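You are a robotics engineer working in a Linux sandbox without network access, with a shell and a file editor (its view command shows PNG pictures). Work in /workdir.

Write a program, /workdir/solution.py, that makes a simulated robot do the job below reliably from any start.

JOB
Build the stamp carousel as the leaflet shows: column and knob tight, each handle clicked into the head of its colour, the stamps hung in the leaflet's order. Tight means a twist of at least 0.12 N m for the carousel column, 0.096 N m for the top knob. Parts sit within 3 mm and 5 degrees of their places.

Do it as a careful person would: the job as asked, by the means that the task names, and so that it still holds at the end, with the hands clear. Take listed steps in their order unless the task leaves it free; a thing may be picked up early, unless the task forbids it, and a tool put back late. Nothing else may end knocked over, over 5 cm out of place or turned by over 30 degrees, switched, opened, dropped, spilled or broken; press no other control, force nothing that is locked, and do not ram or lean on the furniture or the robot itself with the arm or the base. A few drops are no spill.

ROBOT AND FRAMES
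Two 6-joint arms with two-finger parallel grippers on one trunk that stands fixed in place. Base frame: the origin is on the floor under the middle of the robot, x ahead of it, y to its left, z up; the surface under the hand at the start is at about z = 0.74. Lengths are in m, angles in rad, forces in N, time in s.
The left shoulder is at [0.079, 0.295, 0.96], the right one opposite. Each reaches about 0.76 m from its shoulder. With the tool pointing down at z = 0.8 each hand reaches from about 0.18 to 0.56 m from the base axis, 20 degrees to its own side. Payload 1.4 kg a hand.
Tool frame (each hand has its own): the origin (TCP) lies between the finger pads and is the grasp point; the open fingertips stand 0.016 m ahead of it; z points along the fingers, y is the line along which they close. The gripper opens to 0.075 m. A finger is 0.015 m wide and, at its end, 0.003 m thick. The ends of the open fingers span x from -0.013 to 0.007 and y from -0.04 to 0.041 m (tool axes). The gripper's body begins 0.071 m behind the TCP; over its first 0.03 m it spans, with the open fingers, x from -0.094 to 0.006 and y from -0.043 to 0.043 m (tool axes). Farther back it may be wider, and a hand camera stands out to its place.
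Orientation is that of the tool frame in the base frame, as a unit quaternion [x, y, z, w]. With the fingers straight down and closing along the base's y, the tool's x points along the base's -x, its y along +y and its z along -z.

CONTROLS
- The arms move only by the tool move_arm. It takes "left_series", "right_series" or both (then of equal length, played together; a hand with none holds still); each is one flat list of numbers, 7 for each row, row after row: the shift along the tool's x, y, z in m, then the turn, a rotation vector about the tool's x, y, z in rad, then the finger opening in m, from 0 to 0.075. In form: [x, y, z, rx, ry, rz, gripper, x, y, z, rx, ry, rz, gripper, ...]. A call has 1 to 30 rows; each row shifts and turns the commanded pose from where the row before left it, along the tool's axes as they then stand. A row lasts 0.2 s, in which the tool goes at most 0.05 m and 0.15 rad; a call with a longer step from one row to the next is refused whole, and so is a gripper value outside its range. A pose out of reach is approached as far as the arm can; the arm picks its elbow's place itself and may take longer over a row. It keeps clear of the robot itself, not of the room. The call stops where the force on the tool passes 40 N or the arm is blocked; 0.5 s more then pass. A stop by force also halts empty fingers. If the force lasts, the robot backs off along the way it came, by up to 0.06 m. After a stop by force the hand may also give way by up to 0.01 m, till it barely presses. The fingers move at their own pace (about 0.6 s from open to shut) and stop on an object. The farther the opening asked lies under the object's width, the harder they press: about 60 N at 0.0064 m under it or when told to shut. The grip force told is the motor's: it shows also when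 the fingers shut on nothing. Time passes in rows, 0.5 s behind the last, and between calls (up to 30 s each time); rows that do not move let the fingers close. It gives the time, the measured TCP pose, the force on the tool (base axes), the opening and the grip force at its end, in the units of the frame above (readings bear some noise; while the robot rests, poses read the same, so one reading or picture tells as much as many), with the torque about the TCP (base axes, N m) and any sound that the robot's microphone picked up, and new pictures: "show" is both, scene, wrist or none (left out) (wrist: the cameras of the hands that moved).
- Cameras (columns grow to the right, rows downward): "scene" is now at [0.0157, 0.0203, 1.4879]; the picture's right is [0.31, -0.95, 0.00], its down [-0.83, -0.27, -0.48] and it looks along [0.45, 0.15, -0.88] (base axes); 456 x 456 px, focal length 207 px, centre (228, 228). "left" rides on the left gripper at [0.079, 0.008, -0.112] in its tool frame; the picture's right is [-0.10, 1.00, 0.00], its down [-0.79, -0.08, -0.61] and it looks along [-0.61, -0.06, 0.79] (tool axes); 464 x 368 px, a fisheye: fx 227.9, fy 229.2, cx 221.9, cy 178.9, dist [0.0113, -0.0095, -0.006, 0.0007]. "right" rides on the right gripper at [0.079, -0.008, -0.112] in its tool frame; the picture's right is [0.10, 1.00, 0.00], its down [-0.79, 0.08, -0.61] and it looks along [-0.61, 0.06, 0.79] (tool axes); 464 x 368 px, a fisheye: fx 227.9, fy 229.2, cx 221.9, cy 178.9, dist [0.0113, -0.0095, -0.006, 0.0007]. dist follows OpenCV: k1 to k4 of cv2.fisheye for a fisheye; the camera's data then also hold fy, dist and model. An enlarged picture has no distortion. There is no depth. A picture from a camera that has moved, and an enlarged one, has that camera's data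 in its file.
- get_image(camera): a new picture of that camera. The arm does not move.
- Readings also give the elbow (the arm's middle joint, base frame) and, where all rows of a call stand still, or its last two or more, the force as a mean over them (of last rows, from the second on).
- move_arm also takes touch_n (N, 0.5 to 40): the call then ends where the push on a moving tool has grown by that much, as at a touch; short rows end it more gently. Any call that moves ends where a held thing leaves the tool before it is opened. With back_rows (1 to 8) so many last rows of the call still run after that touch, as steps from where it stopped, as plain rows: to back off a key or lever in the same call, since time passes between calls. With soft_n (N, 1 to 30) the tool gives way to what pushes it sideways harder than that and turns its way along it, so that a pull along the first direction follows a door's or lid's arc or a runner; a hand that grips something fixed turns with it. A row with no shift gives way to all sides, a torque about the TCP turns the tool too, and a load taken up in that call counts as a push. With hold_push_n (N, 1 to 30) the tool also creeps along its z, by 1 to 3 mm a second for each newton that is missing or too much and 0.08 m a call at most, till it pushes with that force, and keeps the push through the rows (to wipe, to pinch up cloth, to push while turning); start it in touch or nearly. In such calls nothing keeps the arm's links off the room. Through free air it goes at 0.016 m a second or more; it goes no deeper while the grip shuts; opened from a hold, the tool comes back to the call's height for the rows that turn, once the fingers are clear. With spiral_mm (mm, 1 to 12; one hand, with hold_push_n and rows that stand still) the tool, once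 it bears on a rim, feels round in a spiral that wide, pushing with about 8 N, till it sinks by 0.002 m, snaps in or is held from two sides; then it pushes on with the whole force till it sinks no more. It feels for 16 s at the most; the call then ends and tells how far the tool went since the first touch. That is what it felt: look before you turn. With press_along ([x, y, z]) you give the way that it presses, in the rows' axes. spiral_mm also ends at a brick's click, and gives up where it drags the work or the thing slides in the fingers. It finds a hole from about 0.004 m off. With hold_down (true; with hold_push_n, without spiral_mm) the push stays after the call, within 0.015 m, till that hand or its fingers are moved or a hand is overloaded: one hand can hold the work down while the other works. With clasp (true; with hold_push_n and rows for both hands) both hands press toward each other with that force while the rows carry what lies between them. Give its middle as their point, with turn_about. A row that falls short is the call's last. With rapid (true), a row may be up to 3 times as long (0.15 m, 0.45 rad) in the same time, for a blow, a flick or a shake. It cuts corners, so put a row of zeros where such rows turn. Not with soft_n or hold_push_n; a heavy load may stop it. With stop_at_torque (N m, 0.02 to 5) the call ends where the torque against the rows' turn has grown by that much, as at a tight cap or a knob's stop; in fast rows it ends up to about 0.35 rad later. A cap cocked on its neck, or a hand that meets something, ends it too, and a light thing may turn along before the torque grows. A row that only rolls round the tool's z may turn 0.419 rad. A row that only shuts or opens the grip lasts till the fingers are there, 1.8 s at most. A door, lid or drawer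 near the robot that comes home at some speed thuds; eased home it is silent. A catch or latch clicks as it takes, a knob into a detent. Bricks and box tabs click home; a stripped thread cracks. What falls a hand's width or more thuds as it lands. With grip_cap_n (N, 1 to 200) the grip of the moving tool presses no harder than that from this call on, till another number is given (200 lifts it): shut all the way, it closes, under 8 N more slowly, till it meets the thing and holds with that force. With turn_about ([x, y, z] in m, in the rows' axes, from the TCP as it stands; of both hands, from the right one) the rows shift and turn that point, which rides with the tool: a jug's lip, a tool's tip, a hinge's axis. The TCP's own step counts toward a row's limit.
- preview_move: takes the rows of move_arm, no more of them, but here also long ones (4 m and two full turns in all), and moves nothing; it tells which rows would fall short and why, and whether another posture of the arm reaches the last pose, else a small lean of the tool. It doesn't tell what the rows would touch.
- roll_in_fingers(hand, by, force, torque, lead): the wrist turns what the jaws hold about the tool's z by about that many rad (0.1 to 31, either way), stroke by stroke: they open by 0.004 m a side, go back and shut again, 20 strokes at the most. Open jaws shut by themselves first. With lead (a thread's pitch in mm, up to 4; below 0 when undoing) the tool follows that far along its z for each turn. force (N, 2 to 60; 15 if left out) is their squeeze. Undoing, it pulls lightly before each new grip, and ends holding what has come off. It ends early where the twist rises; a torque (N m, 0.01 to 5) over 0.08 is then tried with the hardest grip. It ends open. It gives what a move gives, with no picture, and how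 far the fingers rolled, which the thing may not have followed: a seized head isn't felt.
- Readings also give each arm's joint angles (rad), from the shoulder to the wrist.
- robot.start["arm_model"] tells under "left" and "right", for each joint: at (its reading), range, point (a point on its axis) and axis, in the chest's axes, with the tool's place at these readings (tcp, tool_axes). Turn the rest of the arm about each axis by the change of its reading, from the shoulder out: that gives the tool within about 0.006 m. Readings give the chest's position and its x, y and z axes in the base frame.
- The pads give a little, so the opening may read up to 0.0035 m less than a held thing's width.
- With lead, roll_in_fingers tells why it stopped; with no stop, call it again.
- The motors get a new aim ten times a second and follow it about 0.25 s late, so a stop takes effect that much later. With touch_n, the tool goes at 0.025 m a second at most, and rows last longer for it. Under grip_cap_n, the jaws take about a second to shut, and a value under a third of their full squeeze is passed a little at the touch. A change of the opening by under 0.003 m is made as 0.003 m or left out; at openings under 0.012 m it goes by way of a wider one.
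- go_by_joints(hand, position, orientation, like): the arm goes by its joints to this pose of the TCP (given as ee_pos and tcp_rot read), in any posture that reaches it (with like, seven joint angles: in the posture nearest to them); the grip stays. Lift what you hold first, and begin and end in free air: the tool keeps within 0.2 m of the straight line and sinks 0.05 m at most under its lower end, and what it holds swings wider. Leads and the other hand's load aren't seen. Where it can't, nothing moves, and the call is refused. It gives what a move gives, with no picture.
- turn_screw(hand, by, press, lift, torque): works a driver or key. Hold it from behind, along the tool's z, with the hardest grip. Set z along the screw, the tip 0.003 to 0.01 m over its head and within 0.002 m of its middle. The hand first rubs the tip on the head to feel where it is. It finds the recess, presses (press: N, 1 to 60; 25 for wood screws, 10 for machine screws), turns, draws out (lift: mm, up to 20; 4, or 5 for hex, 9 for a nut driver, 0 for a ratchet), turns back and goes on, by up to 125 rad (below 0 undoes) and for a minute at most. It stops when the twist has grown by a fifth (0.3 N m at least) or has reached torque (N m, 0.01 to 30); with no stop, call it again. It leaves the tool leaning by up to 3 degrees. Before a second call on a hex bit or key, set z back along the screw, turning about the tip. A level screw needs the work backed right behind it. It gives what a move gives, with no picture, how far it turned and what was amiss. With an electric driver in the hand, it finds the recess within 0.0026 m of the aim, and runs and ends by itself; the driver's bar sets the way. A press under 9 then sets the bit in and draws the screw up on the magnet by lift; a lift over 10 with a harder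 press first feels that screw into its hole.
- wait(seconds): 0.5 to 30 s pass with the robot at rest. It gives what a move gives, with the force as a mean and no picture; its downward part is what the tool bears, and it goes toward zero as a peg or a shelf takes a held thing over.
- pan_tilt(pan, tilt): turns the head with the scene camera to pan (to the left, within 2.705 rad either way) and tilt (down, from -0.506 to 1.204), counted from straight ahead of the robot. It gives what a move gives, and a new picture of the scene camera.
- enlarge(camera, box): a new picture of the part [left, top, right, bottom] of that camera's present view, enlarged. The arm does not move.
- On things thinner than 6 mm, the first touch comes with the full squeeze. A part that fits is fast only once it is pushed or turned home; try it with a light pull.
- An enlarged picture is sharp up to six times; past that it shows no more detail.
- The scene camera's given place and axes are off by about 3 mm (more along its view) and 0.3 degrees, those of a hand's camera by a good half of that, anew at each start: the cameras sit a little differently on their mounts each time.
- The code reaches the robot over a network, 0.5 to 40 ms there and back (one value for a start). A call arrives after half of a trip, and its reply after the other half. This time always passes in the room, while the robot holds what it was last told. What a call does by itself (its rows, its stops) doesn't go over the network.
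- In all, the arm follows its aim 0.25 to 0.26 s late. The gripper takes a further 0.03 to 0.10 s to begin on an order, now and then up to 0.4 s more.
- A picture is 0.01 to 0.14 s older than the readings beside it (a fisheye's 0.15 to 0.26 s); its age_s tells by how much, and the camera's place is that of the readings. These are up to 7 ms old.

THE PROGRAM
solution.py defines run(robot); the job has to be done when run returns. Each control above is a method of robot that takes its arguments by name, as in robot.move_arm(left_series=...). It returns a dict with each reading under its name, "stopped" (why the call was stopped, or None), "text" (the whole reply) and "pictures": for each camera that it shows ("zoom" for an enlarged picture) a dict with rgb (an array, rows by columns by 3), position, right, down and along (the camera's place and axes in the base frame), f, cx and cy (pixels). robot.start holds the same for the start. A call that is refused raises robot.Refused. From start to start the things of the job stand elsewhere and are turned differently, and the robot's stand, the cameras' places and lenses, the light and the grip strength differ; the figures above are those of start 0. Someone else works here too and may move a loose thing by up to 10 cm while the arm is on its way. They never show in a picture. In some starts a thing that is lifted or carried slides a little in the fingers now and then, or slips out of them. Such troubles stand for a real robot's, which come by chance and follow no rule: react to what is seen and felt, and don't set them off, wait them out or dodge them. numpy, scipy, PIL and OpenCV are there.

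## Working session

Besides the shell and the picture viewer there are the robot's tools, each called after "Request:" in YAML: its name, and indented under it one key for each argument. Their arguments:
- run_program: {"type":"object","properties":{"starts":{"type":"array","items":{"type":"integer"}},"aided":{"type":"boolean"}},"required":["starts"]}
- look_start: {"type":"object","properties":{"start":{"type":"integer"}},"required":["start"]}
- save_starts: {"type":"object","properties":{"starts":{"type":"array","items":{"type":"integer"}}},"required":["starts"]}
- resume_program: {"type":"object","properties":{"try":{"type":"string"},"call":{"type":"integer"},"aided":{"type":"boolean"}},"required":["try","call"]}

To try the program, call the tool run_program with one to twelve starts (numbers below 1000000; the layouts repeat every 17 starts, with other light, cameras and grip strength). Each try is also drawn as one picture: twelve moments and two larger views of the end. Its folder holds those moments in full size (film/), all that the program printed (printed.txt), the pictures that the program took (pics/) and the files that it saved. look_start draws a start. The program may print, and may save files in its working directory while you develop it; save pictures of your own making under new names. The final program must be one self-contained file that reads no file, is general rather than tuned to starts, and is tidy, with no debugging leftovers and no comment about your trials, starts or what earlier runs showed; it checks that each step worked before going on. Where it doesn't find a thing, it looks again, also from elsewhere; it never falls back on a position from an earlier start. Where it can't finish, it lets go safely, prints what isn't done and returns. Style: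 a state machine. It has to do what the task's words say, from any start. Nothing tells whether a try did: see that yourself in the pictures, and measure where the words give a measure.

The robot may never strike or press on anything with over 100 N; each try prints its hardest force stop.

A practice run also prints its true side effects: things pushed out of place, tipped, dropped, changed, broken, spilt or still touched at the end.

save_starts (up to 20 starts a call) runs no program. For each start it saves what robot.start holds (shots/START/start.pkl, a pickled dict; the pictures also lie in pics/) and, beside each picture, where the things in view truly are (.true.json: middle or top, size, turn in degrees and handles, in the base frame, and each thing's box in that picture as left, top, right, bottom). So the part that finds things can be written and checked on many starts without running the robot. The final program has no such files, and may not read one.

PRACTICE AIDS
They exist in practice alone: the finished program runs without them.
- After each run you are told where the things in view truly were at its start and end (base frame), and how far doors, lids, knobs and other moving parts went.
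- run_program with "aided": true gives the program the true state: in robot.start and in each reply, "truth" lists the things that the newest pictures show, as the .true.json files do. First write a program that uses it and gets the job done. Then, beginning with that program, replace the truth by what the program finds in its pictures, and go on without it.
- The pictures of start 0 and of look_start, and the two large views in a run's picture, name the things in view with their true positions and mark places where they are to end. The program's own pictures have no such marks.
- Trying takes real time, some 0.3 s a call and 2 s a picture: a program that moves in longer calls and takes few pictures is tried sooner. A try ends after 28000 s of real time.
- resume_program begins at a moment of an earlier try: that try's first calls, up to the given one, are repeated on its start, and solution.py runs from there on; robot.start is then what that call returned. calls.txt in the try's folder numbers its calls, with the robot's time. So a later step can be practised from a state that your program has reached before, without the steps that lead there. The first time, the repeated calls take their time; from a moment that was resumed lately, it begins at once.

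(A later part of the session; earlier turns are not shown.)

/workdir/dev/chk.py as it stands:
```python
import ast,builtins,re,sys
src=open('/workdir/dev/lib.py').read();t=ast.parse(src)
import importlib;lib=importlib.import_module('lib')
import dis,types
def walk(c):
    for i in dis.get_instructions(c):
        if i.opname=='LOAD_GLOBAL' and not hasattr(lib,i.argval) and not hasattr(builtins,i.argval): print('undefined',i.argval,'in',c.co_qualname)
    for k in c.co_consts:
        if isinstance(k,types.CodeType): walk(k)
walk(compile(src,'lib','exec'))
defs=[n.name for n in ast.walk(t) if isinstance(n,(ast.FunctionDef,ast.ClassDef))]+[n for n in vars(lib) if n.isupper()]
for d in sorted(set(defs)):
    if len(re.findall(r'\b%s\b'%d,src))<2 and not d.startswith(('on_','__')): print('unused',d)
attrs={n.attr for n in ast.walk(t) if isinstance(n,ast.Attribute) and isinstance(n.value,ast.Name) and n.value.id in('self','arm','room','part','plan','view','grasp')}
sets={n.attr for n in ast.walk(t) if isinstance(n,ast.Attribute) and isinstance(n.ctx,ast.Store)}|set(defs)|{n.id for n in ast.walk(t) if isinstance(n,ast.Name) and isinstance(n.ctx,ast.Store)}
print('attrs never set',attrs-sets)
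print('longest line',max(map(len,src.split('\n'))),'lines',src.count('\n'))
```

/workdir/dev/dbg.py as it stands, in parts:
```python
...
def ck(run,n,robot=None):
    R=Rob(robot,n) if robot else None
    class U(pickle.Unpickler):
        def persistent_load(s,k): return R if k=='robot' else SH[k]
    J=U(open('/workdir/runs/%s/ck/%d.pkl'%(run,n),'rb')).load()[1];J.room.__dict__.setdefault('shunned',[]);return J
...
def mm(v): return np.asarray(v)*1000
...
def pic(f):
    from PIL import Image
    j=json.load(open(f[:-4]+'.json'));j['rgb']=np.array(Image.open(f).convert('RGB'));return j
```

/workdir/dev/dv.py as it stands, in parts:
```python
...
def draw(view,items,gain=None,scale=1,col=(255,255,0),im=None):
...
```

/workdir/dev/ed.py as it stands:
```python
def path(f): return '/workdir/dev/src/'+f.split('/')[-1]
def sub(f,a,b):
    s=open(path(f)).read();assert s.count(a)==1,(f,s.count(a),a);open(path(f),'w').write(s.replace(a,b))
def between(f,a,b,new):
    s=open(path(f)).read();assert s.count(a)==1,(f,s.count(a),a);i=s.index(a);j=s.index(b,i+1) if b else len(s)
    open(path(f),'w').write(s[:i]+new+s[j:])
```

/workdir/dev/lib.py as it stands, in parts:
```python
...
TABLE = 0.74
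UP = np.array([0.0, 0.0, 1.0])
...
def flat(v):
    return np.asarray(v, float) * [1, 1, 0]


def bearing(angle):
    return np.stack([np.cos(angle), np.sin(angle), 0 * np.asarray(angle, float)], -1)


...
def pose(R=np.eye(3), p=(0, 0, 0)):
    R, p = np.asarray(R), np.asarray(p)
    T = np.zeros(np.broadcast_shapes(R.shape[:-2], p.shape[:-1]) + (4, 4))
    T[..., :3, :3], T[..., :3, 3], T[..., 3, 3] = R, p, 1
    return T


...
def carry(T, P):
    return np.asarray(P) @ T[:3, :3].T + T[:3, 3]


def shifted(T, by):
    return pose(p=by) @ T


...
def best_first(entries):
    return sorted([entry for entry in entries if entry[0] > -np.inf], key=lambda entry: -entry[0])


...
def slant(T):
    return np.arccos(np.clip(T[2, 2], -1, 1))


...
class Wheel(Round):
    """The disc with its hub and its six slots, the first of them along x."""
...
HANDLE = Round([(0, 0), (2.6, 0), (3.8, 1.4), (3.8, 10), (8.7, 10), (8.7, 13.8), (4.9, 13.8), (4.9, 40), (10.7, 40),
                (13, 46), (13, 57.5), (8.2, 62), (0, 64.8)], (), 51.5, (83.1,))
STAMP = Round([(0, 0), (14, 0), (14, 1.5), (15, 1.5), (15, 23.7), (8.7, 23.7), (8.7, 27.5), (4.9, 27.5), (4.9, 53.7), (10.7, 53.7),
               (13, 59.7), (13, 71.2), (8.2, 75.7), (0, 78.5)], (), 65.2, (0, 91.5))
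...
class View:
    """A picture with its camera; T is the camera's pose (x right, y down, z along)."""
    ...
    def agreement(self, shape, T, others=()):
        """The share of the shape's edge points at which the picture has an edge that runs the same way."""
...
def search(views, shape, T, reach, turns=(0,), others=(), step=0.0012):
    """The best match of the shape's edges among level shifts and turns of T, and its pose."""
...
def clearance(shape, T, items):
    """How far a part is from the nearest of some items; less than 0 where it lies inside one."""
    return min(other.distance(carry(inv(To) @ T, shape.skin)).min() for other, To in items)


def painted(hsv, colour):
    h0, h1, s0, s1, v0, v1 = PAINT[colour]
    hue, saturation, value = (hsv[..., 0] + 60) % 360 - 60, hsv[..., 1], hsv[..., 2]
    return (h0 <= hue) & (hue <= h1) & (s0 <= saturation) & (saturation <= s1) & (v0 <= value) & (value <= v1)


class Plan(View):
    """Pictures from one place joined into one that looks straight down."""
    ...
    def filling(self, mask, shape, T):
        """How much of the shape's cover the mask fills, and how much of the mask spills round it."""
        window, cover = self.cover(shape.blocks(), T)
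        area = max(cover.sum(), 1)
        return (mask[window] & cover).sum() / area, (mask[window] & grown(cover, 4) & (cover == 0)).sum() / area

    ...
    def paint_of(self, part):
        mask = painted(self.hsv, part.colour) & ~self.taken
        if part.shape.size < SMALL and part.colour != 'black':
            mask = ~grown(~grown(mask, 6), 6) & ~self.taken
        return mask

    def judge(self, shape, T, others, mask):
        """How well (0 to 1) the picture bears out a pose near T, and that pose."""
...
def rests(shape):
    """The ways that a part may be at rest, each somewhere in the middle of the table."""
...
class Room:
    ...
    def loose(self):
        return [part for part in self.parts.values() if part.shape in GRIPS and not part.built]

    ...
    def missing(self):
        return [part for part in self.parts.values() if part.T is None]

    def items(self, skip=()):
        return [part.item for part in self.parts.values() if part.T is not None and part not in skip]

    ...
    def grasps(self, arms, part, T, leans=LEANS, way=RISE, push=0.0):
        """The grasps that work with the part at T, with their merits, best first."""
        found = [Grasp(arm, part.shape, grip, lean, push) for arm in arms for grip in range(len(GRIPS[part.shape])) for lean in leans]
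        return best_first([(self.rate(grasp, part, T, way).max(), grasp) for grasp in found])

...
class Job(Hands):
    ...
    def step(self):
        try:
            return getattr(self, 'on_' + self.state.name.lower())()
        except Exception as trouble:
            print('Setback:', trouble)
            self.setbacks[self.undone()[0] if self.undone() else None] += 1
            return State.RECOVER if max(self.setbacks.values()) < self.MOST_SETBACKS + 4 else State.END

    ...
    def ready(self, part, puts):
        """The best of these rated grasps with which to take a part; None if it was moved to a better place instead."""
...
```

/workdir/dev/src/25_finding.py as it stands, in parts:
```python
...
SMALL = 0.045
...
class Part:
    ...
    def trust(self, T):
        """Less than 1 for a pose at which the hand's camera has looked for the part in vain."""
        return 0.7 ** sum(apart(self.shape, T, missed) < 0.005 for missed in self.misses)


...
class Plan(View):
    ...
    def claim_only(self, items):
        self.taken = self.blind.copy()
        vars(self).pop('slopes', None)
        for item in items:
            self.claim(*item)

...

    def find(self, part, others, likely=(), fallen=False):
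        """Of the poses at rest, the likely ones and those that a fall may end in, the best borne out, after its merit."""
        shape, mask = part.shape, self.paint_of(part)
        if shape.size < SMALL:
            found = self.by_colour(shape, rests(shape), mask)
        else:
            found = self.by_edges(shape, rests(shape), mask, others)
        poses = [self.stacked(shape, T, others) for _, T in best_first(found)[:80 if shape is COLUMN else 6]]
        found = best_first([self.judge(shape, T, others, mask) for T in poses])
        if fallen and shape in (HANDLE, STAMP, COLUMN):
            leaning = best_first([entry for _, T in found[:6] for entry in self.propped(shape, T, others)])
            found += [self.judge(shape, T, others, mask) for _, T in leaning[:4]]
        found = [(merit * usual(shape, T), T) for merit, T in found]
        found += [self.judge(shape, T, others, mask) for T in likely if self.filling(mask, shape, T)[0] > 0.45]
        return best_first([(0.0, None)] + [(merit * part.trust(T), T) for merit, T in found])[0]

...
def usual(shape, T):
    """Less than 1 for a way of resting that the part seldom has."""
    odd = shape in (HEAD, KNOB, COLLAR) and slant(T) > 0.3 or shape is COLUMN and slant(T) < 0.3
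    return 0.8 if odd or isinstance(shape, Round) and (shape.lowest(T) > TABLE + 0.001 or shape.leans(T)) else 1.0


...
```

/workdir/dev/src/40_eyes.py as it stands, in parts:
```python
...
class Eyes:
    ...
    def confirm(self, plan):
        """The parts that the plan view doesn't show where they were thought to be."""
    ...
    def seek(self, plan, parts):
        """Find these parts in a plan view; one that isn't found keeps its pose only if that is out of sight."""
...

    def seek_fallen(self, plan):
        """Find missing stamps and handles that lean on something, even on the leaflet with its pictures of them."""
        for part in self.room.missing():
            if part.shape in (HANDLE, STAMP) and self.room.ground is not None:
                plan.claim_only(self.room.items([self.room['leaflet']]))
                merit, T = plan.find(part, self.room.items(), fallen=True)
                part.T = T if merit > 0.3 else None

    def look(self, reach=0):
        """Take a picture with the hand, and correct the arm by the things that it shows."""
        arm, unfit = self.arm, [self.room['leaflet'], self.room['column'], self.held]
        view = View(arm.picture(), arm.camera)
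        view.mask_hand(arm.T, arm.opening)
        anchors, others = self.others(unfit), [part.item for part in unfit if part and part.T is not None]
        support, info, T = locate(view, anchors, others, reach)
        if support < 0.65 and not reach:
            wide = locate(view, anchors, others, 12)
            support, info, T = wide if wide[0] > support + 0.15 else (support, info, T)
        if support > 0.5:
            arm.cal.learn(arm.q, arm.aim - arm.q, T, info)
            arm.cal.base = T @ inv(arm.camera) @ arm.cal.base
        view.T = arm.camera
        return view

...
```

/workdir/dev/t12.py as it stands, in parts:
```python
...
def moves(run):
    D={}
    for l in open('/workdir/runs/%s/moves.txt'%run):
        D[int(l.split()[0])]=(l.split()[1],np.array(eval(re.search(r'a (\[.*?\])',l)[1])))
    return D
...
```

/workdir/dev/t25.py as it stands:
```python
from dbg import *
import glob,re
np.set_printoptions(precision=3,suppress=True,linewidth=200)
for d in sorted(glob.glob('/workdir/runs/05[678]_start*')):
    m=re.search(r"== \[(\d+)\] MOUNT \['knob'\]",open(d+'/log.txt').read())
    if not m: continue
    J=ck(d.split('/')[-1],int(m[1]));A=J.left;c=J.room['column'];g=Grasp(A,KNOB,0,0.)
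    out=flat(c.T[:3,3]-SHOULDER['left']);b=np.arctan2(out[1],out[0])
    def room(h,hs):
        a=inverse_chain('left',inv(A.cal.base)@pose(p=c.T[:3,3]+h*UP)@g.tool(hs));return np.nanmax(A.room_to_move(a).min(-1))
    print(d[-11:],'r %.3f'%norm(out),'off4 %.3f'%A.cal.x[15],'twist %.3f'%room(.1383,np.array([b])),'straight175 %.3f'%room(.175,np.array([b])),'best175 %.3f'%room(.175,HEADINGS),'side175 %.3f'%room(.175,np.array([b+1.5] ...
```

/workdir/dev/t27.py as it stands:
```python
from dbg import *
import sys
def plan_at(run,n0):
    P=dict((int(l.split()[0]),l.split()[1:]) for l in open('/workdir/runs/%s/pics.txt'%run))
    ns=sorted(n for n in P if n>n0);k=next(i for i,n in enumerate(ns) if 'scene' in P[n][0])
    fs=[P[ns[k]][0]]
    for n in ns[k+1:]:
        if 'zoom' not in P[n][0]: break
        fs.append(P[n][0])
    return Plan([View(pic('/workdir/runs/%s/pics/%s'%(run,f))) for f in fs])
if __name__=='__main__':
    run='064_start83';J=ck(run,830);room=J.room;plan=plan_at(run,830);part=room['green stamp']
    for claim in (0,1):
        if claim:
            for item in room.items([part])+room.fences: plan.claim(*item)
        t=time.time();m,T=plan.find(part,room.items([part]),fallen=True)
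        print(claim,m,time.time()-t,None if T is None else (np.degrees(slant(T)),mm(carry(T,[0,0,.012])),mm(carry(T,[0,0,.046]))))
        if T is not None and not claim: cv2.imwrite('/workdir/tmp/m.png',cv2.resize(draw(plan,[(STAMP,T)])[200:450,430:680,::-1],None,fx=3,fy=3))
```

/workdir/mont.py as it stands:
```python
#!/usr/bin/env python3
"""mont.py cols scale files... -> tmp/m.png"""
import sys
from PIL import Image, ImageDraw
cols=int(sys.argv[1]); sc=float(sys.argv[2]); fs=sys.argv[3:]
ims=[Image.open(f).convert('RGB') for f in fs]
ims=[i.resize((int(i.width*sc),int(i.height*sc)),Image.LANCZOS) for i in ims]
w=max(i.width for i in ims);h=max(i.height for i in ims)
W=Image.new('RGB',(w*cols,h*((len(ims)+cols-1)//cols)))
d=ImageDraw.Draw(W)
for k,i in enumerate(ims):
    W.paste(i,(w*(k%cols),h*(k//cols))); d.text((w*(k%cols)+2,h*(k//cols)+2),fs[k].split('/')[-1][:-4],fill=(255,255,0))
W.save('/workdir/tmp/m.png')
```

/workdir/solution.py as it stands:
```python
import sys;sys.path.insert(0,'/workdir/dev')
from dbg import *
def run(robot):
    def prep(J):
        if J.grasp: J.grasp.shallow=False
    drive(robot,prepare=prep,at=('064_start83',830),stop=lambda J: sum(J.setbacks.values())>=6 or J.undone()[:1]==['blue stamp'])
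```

View /workdir/tmp/m.png

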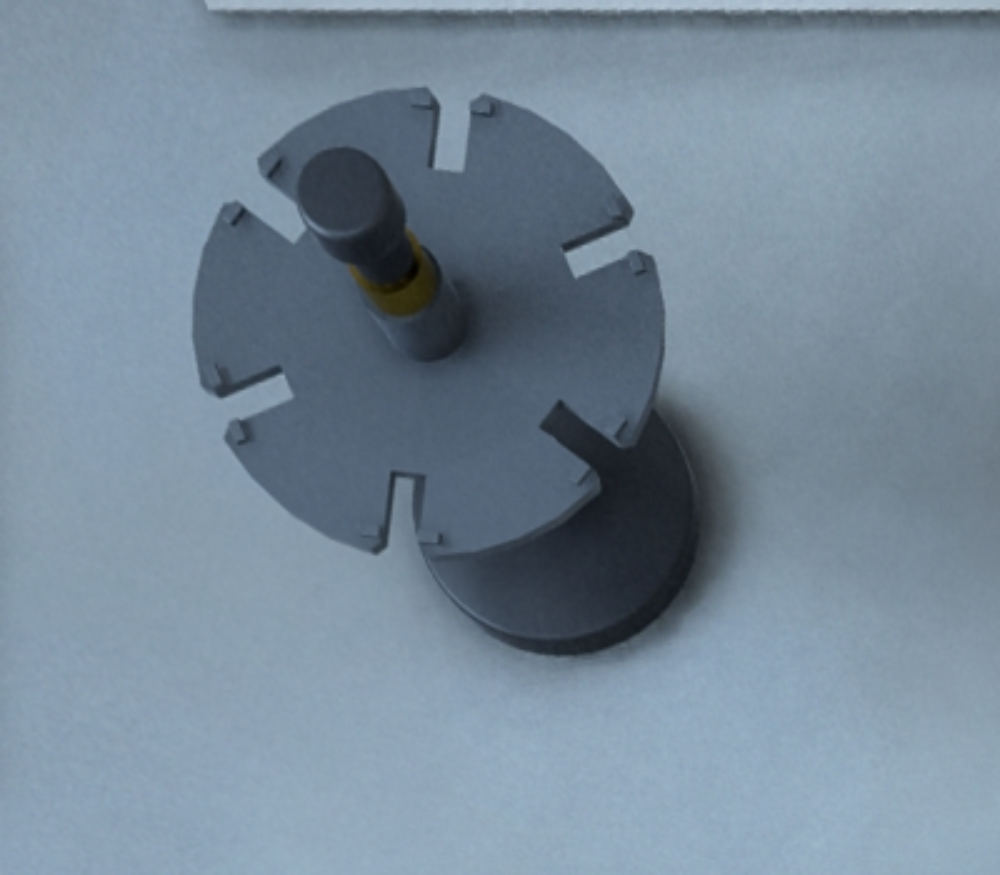

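```bash
cd /workdir/runs; grep -l -E 'sought (knob|collar): None' */log.txt | while read f; do echo $f $(grep -c -E 'sought (knob|collar): None' $f) $(grep -m1 -E 'sought (knob|collar): None' $f); done
```

```text
047_start10/log.txt 8 [295] sought knob: None
047_start2/log.txt 4 [388] sought knob: None
```

```bash
cd /workdir/runs; grep -B8 -m1 'sought knob: None' 047_start10/log.txt | cut -c1-160; grep -B8 -m1 'sought knob: None' 047_start2/log.txt | cut -c1-160; ls 047_start10/v/0295* 047_start2/v/0388*;  ls 047_start10/pics | wc -l; ls 047_start10/pics.txt; python3 /workdir/mont.py 2 0.8 047_start10/v/0295_0.jpg 047_start2/v/0388_0.jpg
```

```text
  [277] lower 126.0 (1.0,) -> [  0.5   1.7 130.9] [-9.7 -9.2]
  [278] lower 135.0 () -> [  0.4   1.1 135.1] [-5.6 -2.4]
  [281] lower 126.0 (1.0,) -> [ -0.5  -0.8 124.2] [5.2 1.8]
  [282] lower 94.0 (1,) -> [ 0.5 -0.7 94.9] [0.7 2.2]
  [285] locate(0) 0.71 [-0.3  0.   0.5 -1.9 -2.   1.1]
  [285] sight wheel 0.96 [ 0.   0.   0.  60.1]
== [285] LOOK ['collar']  robot 621 s, real 763 s
  [295] sight foot 0.91 [ 0.6  0.   0.  -0.1]
  [295] sought knob: None
  [368] sight knob 0.80 [ 0.   0.  -0.   0.2]
  [372] settle(3) [-1.1  0.2  0.5 -3.7 -0.1 -1.8]
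  [375] settle(2) [ -0.4   1.1   0.   -2.    5.  -10.3]
  [376] took: opening 0.0 (width 29.4)
!! [376] Setback: the fingers did not close well on the knob
== [376] RECOVER ['knob']  robot 757 s, real 879 s
== [378] LOOK ['knob']  robot 761 s, real 882 s
  [388] sight foot 0.87 [ 0.   0.  -0.  -0.4]
  [388] sought knob: None
047_start10/v/0295_0.jpg
047_start2/v/0388_0.jpg
406
047_start10/pics.txt
```

View /workdir/tmp/m.png

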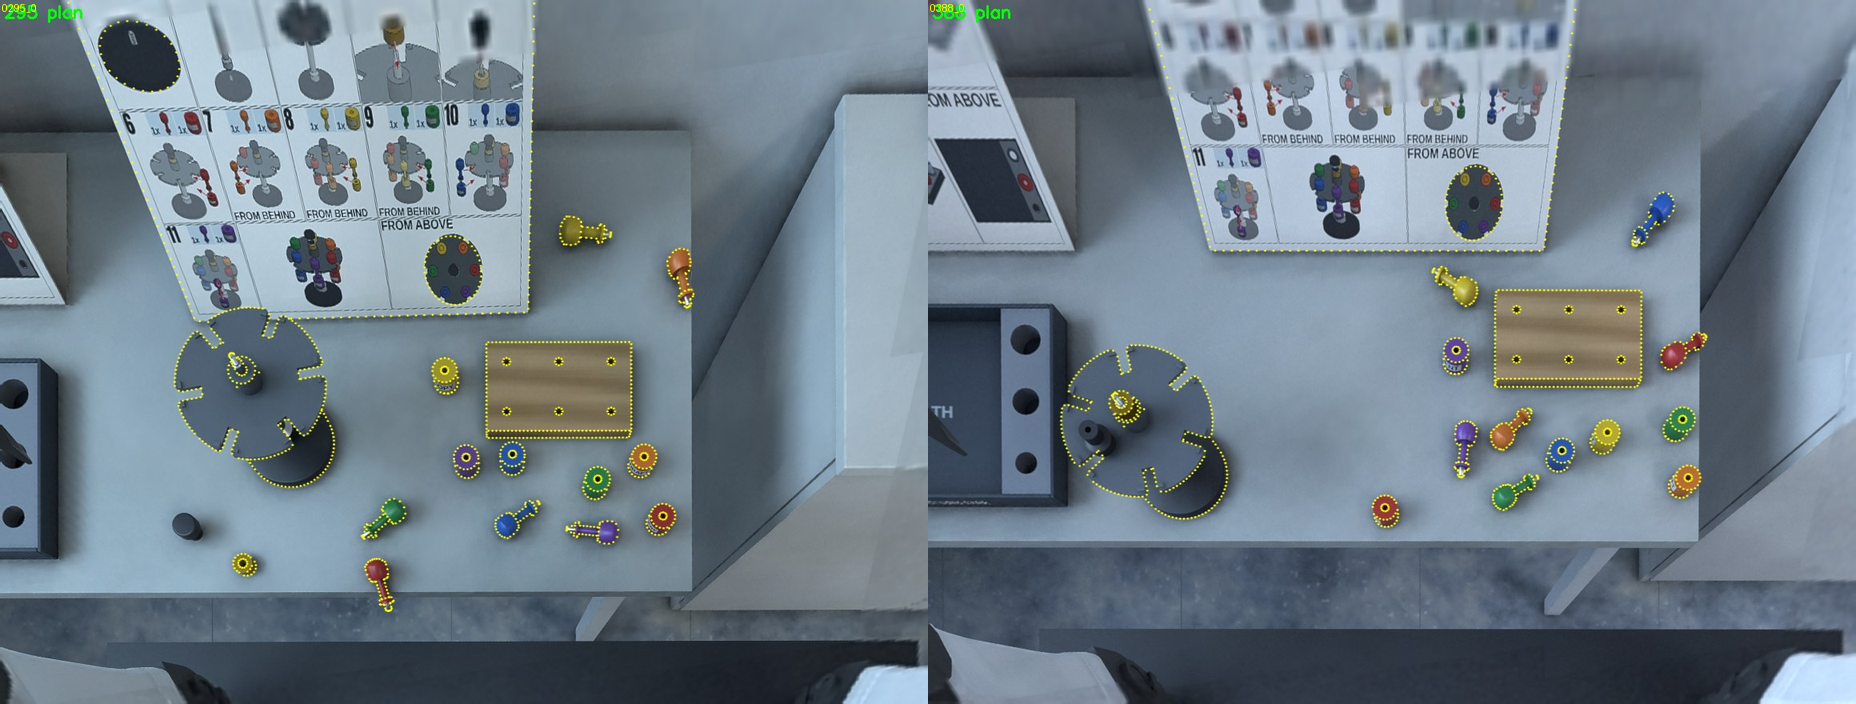

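```bash
cd /workdir/dev; cat > t28.py <<'E'
from t27 import *
def test(run,n,name):
    J=ck(run,n);room=J.room;plan=plan_at(run,n);part=room[name];shape=part.shape
    J.confirm(plan);others=room.items([part]);wheel=room['wheel']
    t=time.time()
    top=carry(wheel.T,Wheel.THICK*UP)-TABLE*UP
    spots=[0.045*bearing(a) for a in np.arange(6)*np.pi/3]
    L=best_first([search([plan],shape,shifted(T,top+s-flat(carry(T,shape.bulb))),0.027,others=others,step=0.0015) for T in rests(shape) for s in spots])
    L=[e for e in L if clearance(shape,e[1],others)>-0.003]
    print(run,name,time.time()-t);mask=plan.paint_of(part)
    for m,T in L[:5]:
        j,U=plan.judge(shape,T,others,mask);print('%.2f %.2f'%(m,j),np.degrees(slant(T)).round(),mm(carry(U,shape.bulb)),np.round(plan.filling(mask,shape,U),2).tolist(),'%.2f'%plan.agreement(shape,U,others))
    return plan,L
plan,L=test('047_start2',378,'knob')
im=draw(plan,[(KNOB,L[0][1])]);im2=im.copy();im2[painted(plan.hsv,'black')]=(255,0,0)
cv2.imwrite('/workdir/tmp/m.png',cv2.resize(np.hstack([im[400:660,130:400,::-1],im2[400:660,130:400,::-1]]),None,fx=2.5,fy=2.5))
test('064_start87',358,'knob');test('064_start87',358,'collar');test('064_start87',394,'knob')
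E
ls ../runs/064_start87/ck | sort -n | tr '\n' ' ' | cut -c1-200; python3 t28.py
```

```text
2.pkl 16.pkl 42.pkl 53.pkl 70.pkl 81.pkl 106.pkl 117.pkl 137.pkl 148.pkl 158.pkl 161.pkl 164.pkl 167.pkl 174.pkl 185.pkl 201.pkl 212.pkl 230.pkl 313.pkl 324.pkl 326.pkl 337.pkl 358.pkl 369.pkl 394.pklTraceback (most recent call last):
  File "/workdir/dev/t28.py", line 14, in <module>
    plan,L=test('047_start2',378,'knob')
           ~~~~^^^^^^^^^^^^^^^^^^^^^^^^^
  File "/workdir/dev/t28.py", line 3, in test
    J=ck(run,n);room=J.room;plan=plan_at(run,n);part=room[name];shape=part.shape
                                 ~~~~~~~^^^^^^^
  File "/workdir/dev/t27.py", line 5, in plan_at
    ns=sorted(n for n in P if n>n0);k=next(i for i,n in enumerate(ns) if 'scene' in P[n][0])
                                      ~~~~^^^^^^^^^^^^^^^^^^^^^^^^^^^^^^^^^^^^^^^^^^^^^^^^^^
StopIteration
```

View /workdir/tmp/m.png

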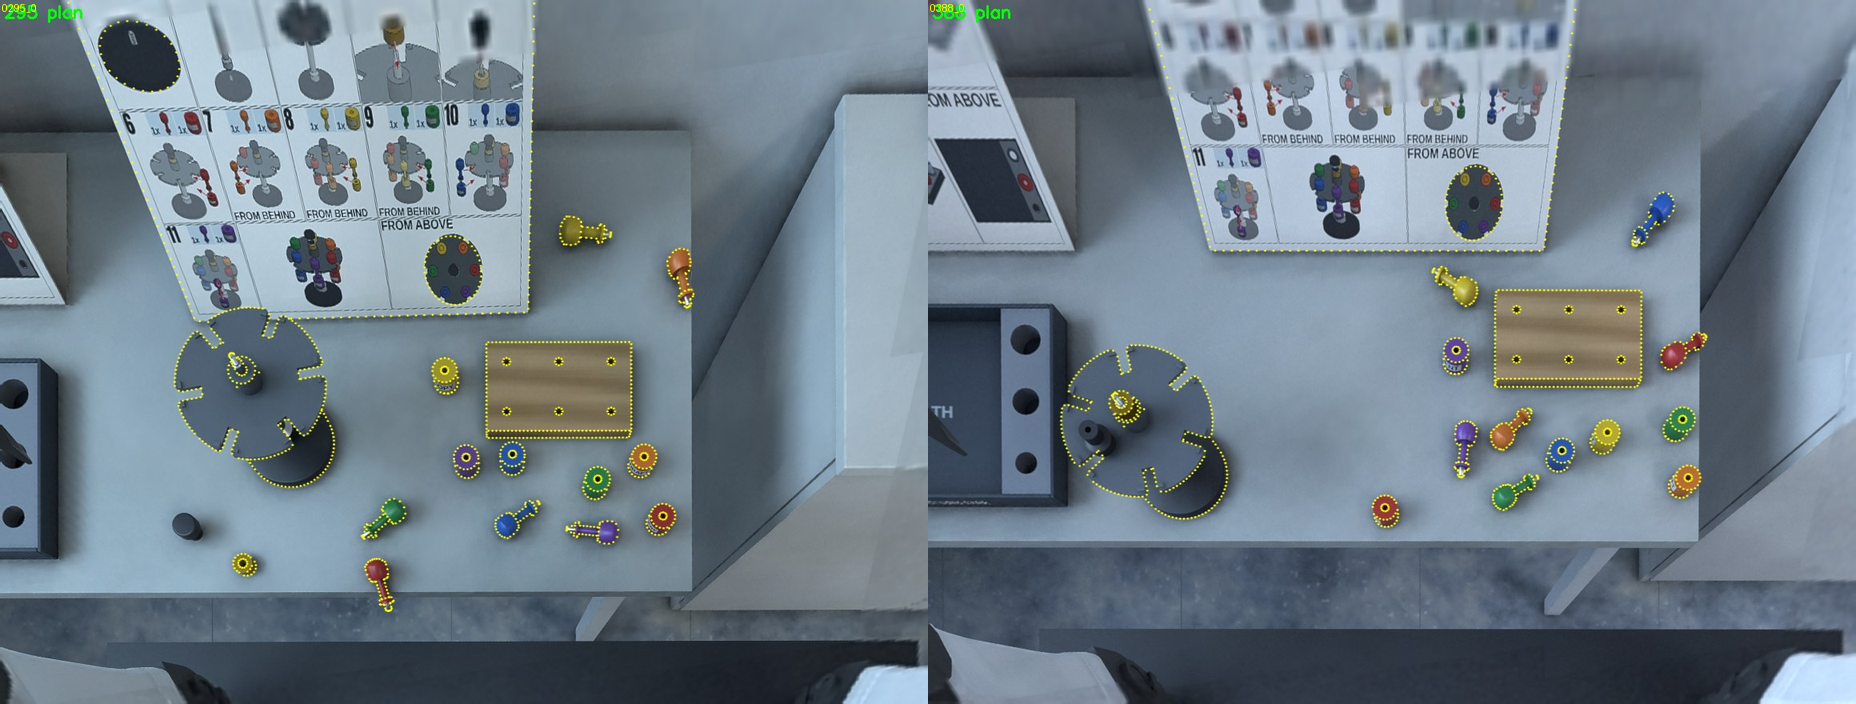

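```bash
cd /workdir/dev; awk '$1>=376 && $1<=392' ../runs/047_start2/pics.txt; ls ../runs/047_start2/pics/*.png | tail -3; tail -2 ../runs/047_start2/pics.txt; grep -c . ../runs/047_start2/pics.txt
```

```text
380 []
389 []
../runs/047_start2/pics/475_zoom.png
../runs/047_start2/pics/476_zoom.png
../runs/047_start2/pics/477_zoom.png
422 []
431 []
59
```

```bash
cd /workdir/dev; python3 - <<'E'
s=open('t28.py').read()
s=s.replace("plan=plan_at(run,n);","plan=plan_at(run,n) if run>'05' else last(run);")
s=s.replace("def test(","""import glob
def last(run):
    F=sorted(glob.glob('/workdir/runs/%s/pics/*.png'%run));k=max(i for i,f in enumerate(F) if 'scene' in f)
    fs=[F[k]]
    for f in F[k+1:]:
        if 'zoom' not in f: break
        fs.append(f)
    return Plan([View(pic(f)) for f in fs])
def test(""")
open('t28.py','w').write(s)
E
python3 t28.py
```

```text
047_start2 knob 0.5446560382843018
0.39 0.71 180.0 [366.4 360.9 871. ] [0.85, 0.15] 0.81
0.29 0.41 0.0 [363.9 358.  879. ] [0.79, 0.16] 0.48
0.25 0.57 90.0 [363.3 357.  875.7] [0.86, 0.16] 0.67
0.23 0.34 90.0 [364.7 362.1 875.7] [0.76, 0.19] 0.49
0.22 0.41 90.0 [363.1 357.5 875.7] [0.83, 0.17] 0.50
064_start87 knob 0.5743839740753174
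0.17 0.00 90.0 [438.  297.5 875.7] [0.01, 0.0] 0.28
0.17 -0.00 90.0 [400.3 252.1 875.7] [0.02, 0.03] 0.36
0.16 -0.00 0.0 [314.6 320.4 879. ] [0.02, 0.02] 0.38
0.15 0.09 90.0 [342.8 249.  875.7] [0.49, 0.21] 0.21
0.15 0.00 90.0 [430.7 271.  875.7] [0.03, 0.03] 0.29
064_start87 collar 0.3215184211730957
0.15 0.00 90.0 [427.9 258.  872.9] [0.0, 0.0] 0.26
0.15 0.00 90.0 [427.9 258.  872.9] [0.0, 0.0] 0.26
0.14 0.00 90.0 [349.1 251.1 872.9] [0.0, 0.0] 0.32
0.14 0.00 90.0 [349.1 251.1 872.9] [0.0, 0.0] 0.36
0.12 0.00 90.0 [314.1 296.8 872.9] [0.0, 0.0] 0.37
064_start87 knob 0.5512814521789551
0.17 0.00 90.0 [438.  297.8 875.7] [0.01, 0.01] 0.30
0.17 -0.00 90.0 [400.3 252.1 875.7] [0.02, 0.03] 0.35
0.16 0.00 90.0 [398.  247.8 875.7] [0.03, 0.02] 0.28
0.15 -0.00 0.0 [314.7 320.5 879. ] [0.02, 0.02] 0.36
0.15 0.08 90.0 [343.9 250.6 875.7] [0.42, 0.2] 0.24
```

View /workdir/tmp/m.png

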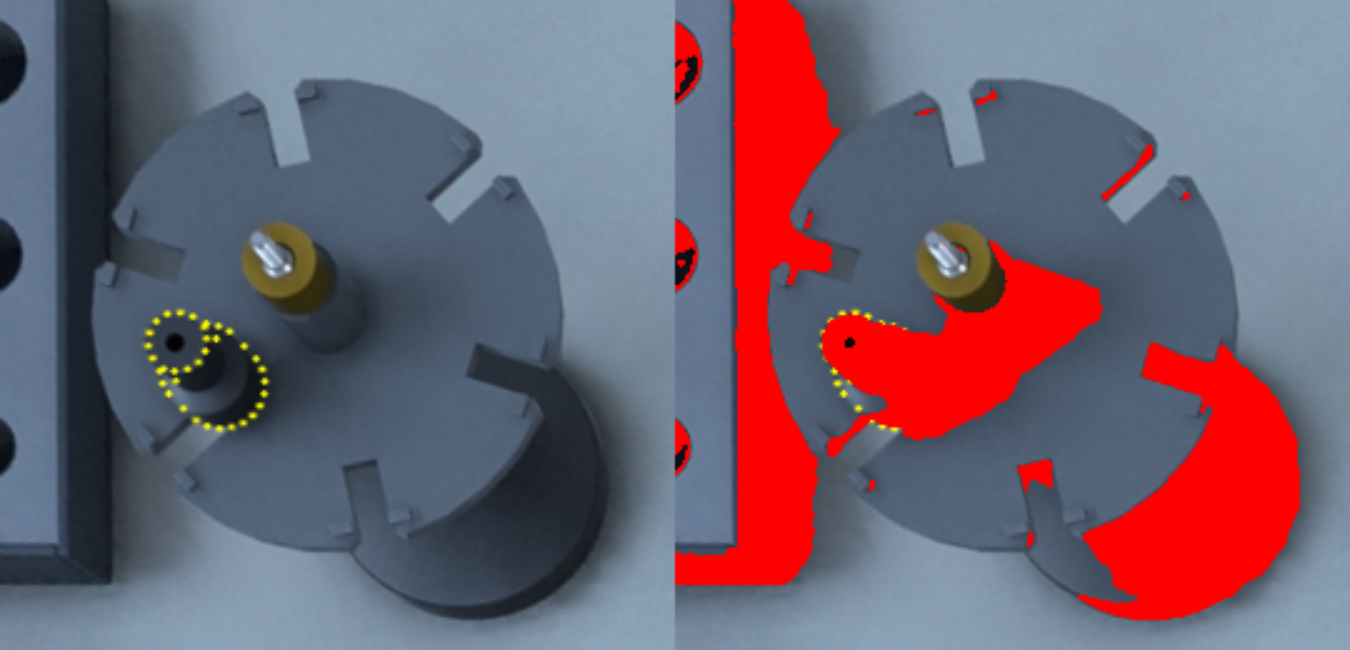

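```bash
cd /workdir/dev; python3 - <<'E'
from ed import *
between('40_eyes.py','    def seek_fallen(self','    def look(self','''    def seek_fallen(self, plan):
        """Find missing small parts that lie on the wheel or lean on something, even on the leaflet with its pictures of them."""
        room, wheel = self.room, self.room['wheel']
        for part in room.missing() if room.ground is not None else ():
            if part.shape.size < SMALL:
                plan.claim_only([other.item for other in room.loose() if other.T is not None] + room.fences)
                found = plan.on_wheel(part, wheel.T, room.items()) if wheel.built else []
                found += [plan.find(part, room.items(), fallen=True)] if part.shape in (HANDLE, STAMP) else []
                part.T = best_first([(0.3, None), *found])[0][1]

''')
sub('25_finding.py','''    def find(self, part''','''    def on_wheel(self, part, wheel, others):
        """Poses of a small part at rest on the wheel, after their merits."""
        shape, mask = part.shape, self.paint_of(part)
        spots = carry(wheel, 0.045 * bearing(np.arange(6) * np.pi / 3) + Wheel.THICK * UP) - TABLE * UP
        found = [search([self], shape, shifted(T, spot - flat(carry(T, shape.bulb))), 0.027, others=others, step=0.0015)
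                 for T in rests(shape) for spot in spots]
        found = [self.judge(shape, T, others, mask) for _, T in best_first(found)[:6] if clearance(shape, T, others) > -0.003]
        return [(merit * usual(shape, T) * part.trust(T), T) for merit, T in found]

    def find(self, part''')
E
python3 build.py; python3 chk.py; cat > t29.py <<'E'
from t27 import *
import glob
def last(run):
    F=sorted(glob.glob('/workdir/runs/%s/pics/*.png'%run));k=max(i for i,f in enumerate(F) if 'scene' in f)
    fs=[F[k]]
    for f in F[k+1:]:
        if 'zoom' not in f: break
        fs.append(f)
    return Plan([View(pic(f)) for f in fs])
def go(run,n,plan,name,hide=False):
    J=ck(run,n);room=J.room;part=room[name];u=J.confirm(plan);part.T=None;part.built=False;part.misses=[]
    t=time.time();J.seek(plan,[part]);a=part.T is not None;J.seek_fallen(plan)
    print(run,name,'first pass',a,None if part.T is None else (mm(part.place),np.degrees(slant(part.T)).round()),'%.1fs'%(time.time()-t));return J,part
go('064_start83',830,plan_at('064_start83',830),'green stamp')
go('063_start80',800,last('063_start80'),'yellow stamp')
J,part=go('047_start2',378,last('047_start2'),'knob')
for m,g in J.room.grasps(J.arms,part,part.T)[:4]: print('%.2f'%m,g.arm.side,g.grip,np.degrees(g.lean))
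def shift(part,grasp,T):
    print('shift',grasp.arm.side,grasp.grip,np.degrees(grasp.lean),'->',mm(carry(T,part.shape.bulb)),np.degrees(slant(T)));part.T=T;J.moves[part]+=1
J.shift=shift;base=J.room['column'];J.reseats=Counter()
for k in range(4):
    g=J.ready(part,J.room.grasps([J.left],part,base.T@pose(p=.13*UP),[0.0],.02*UP))
    if g: print('ready');break
E
ls ../runs/063_start80/ck | sort -n | tr '\n' ' ' | grep -o '79[0-9].*' | cut -c1-60; python3 t29.py
```

```text
attrs never set set()
longest line 146 lines 2317
794.pkl 797.pkl 800.pkl 811.pkl 820.pkl 829.pkl 838.pkl 847.
064_start83 green stamp first pass False (array([676.4,  73.5, 795.4]), np.float64(46.0)) 4.6s
063_start80 yellow stamp first pass False None 3.8s
047_start2 knob first pass False (array([366.4, 360.9, 871. ]), np.float64(180.0)) 2.6s
-3.93 left 1 -140.0
-3.99 left 1 -135.0
-4.05 left 1 -130.0
-4.11 left 1 -125.00000000000001
shift left 1 -119.99999999999999 -> [471.7 161.3 754.7] 89.99999999999999
shift left 1 52.50000000000001 -> [423.7 154.8 758. ] 0.0
ready
```

```bash
cd /workdir/dev; cat build.py; python3 build.py x; head -20 ../solution.py; grep -n -E "open\(|import |/workdir|print\(" ../solution.py; python3 -c "
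import ast;ast.parse(open('/workdir/solution.py').read())"; wc ../solution.py
```

```text
import glob,sys
s=''.join(open(f).read().rstrip('\n')+'\n\n\n' for f in sorted(glob.glob('/workdir/dev/src/*.py'))).rstrip('\n')+'\n'
open('/workdir/dev/lib.py','w').write(s)
if len(sys.argv)>1: open('/workdir/solution.py','w').write(s)
from collections import Counter
from contextlib import contextmanager, suppress
from enum import Enum
from functools import cache, cached_property

import cv2
import numpy as np
from scipy.spatial.transform import Rotation as Rot

TABLE = 0.74
UP = np.array([0.0, 0.0, 1.0])


# ---------------------------------------------------------------- geometry

def norm(v):
    return np.linalg.norm(v, axis=-1)


def unit(v):
1:from collections import Counter
2:from contextlib import contextmanager, suppress
3:from enum import Enum
4:from functools import cache, cached_property
6:import cv2
7:import numpy as np
8:from scipy.spatial.transform import Rotation as Rot
1990:        print('Not done: ' + ', '.join(self.undone()) if self.undone() else 'The stamp carousel is built.')
1996:            print('Setback:', trouble)
  2317  15639 120171 ../solution.py
```

```bash
cd /workdir/dev; python3 - <<'E'
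from ed import *
sub('10_geometry.py','from collections import Counter\n','''"""Builds the stamp carousel in the leaflet's order: column, wheel, collar, knob, and the stamps from red to purple.

The parts are found by laying their shapes on the head camera's pictures, and the arms are corrected against these parts
with the hand cameras. The state machine is the class Job at the end; it looks at the table again after every step."""

from collections import Counter
''')
E
python3 build.py x; python3 chk.py; head -12 ../solution.py; cp ../solution.py ../tmp/solution_v1.py
```

```text
attrs never set set()
longest line 146 lines 2322
"""Builds the stamp carousel in the leaflet's order: column, wheel, collar, knob, and the stamps from red to purple.

The parts are found by laying their shapes on the head camera's pictures, and the arms are corrected against these parts
with the hand cameras. The state machine is the class Job at the end; it looks at the table again after every step."""

from collections import Counter
from contextlib import contextmanager, suppress
from enum import Enum
from functools import cache, cached_property

import cv2
import numpy as np
```

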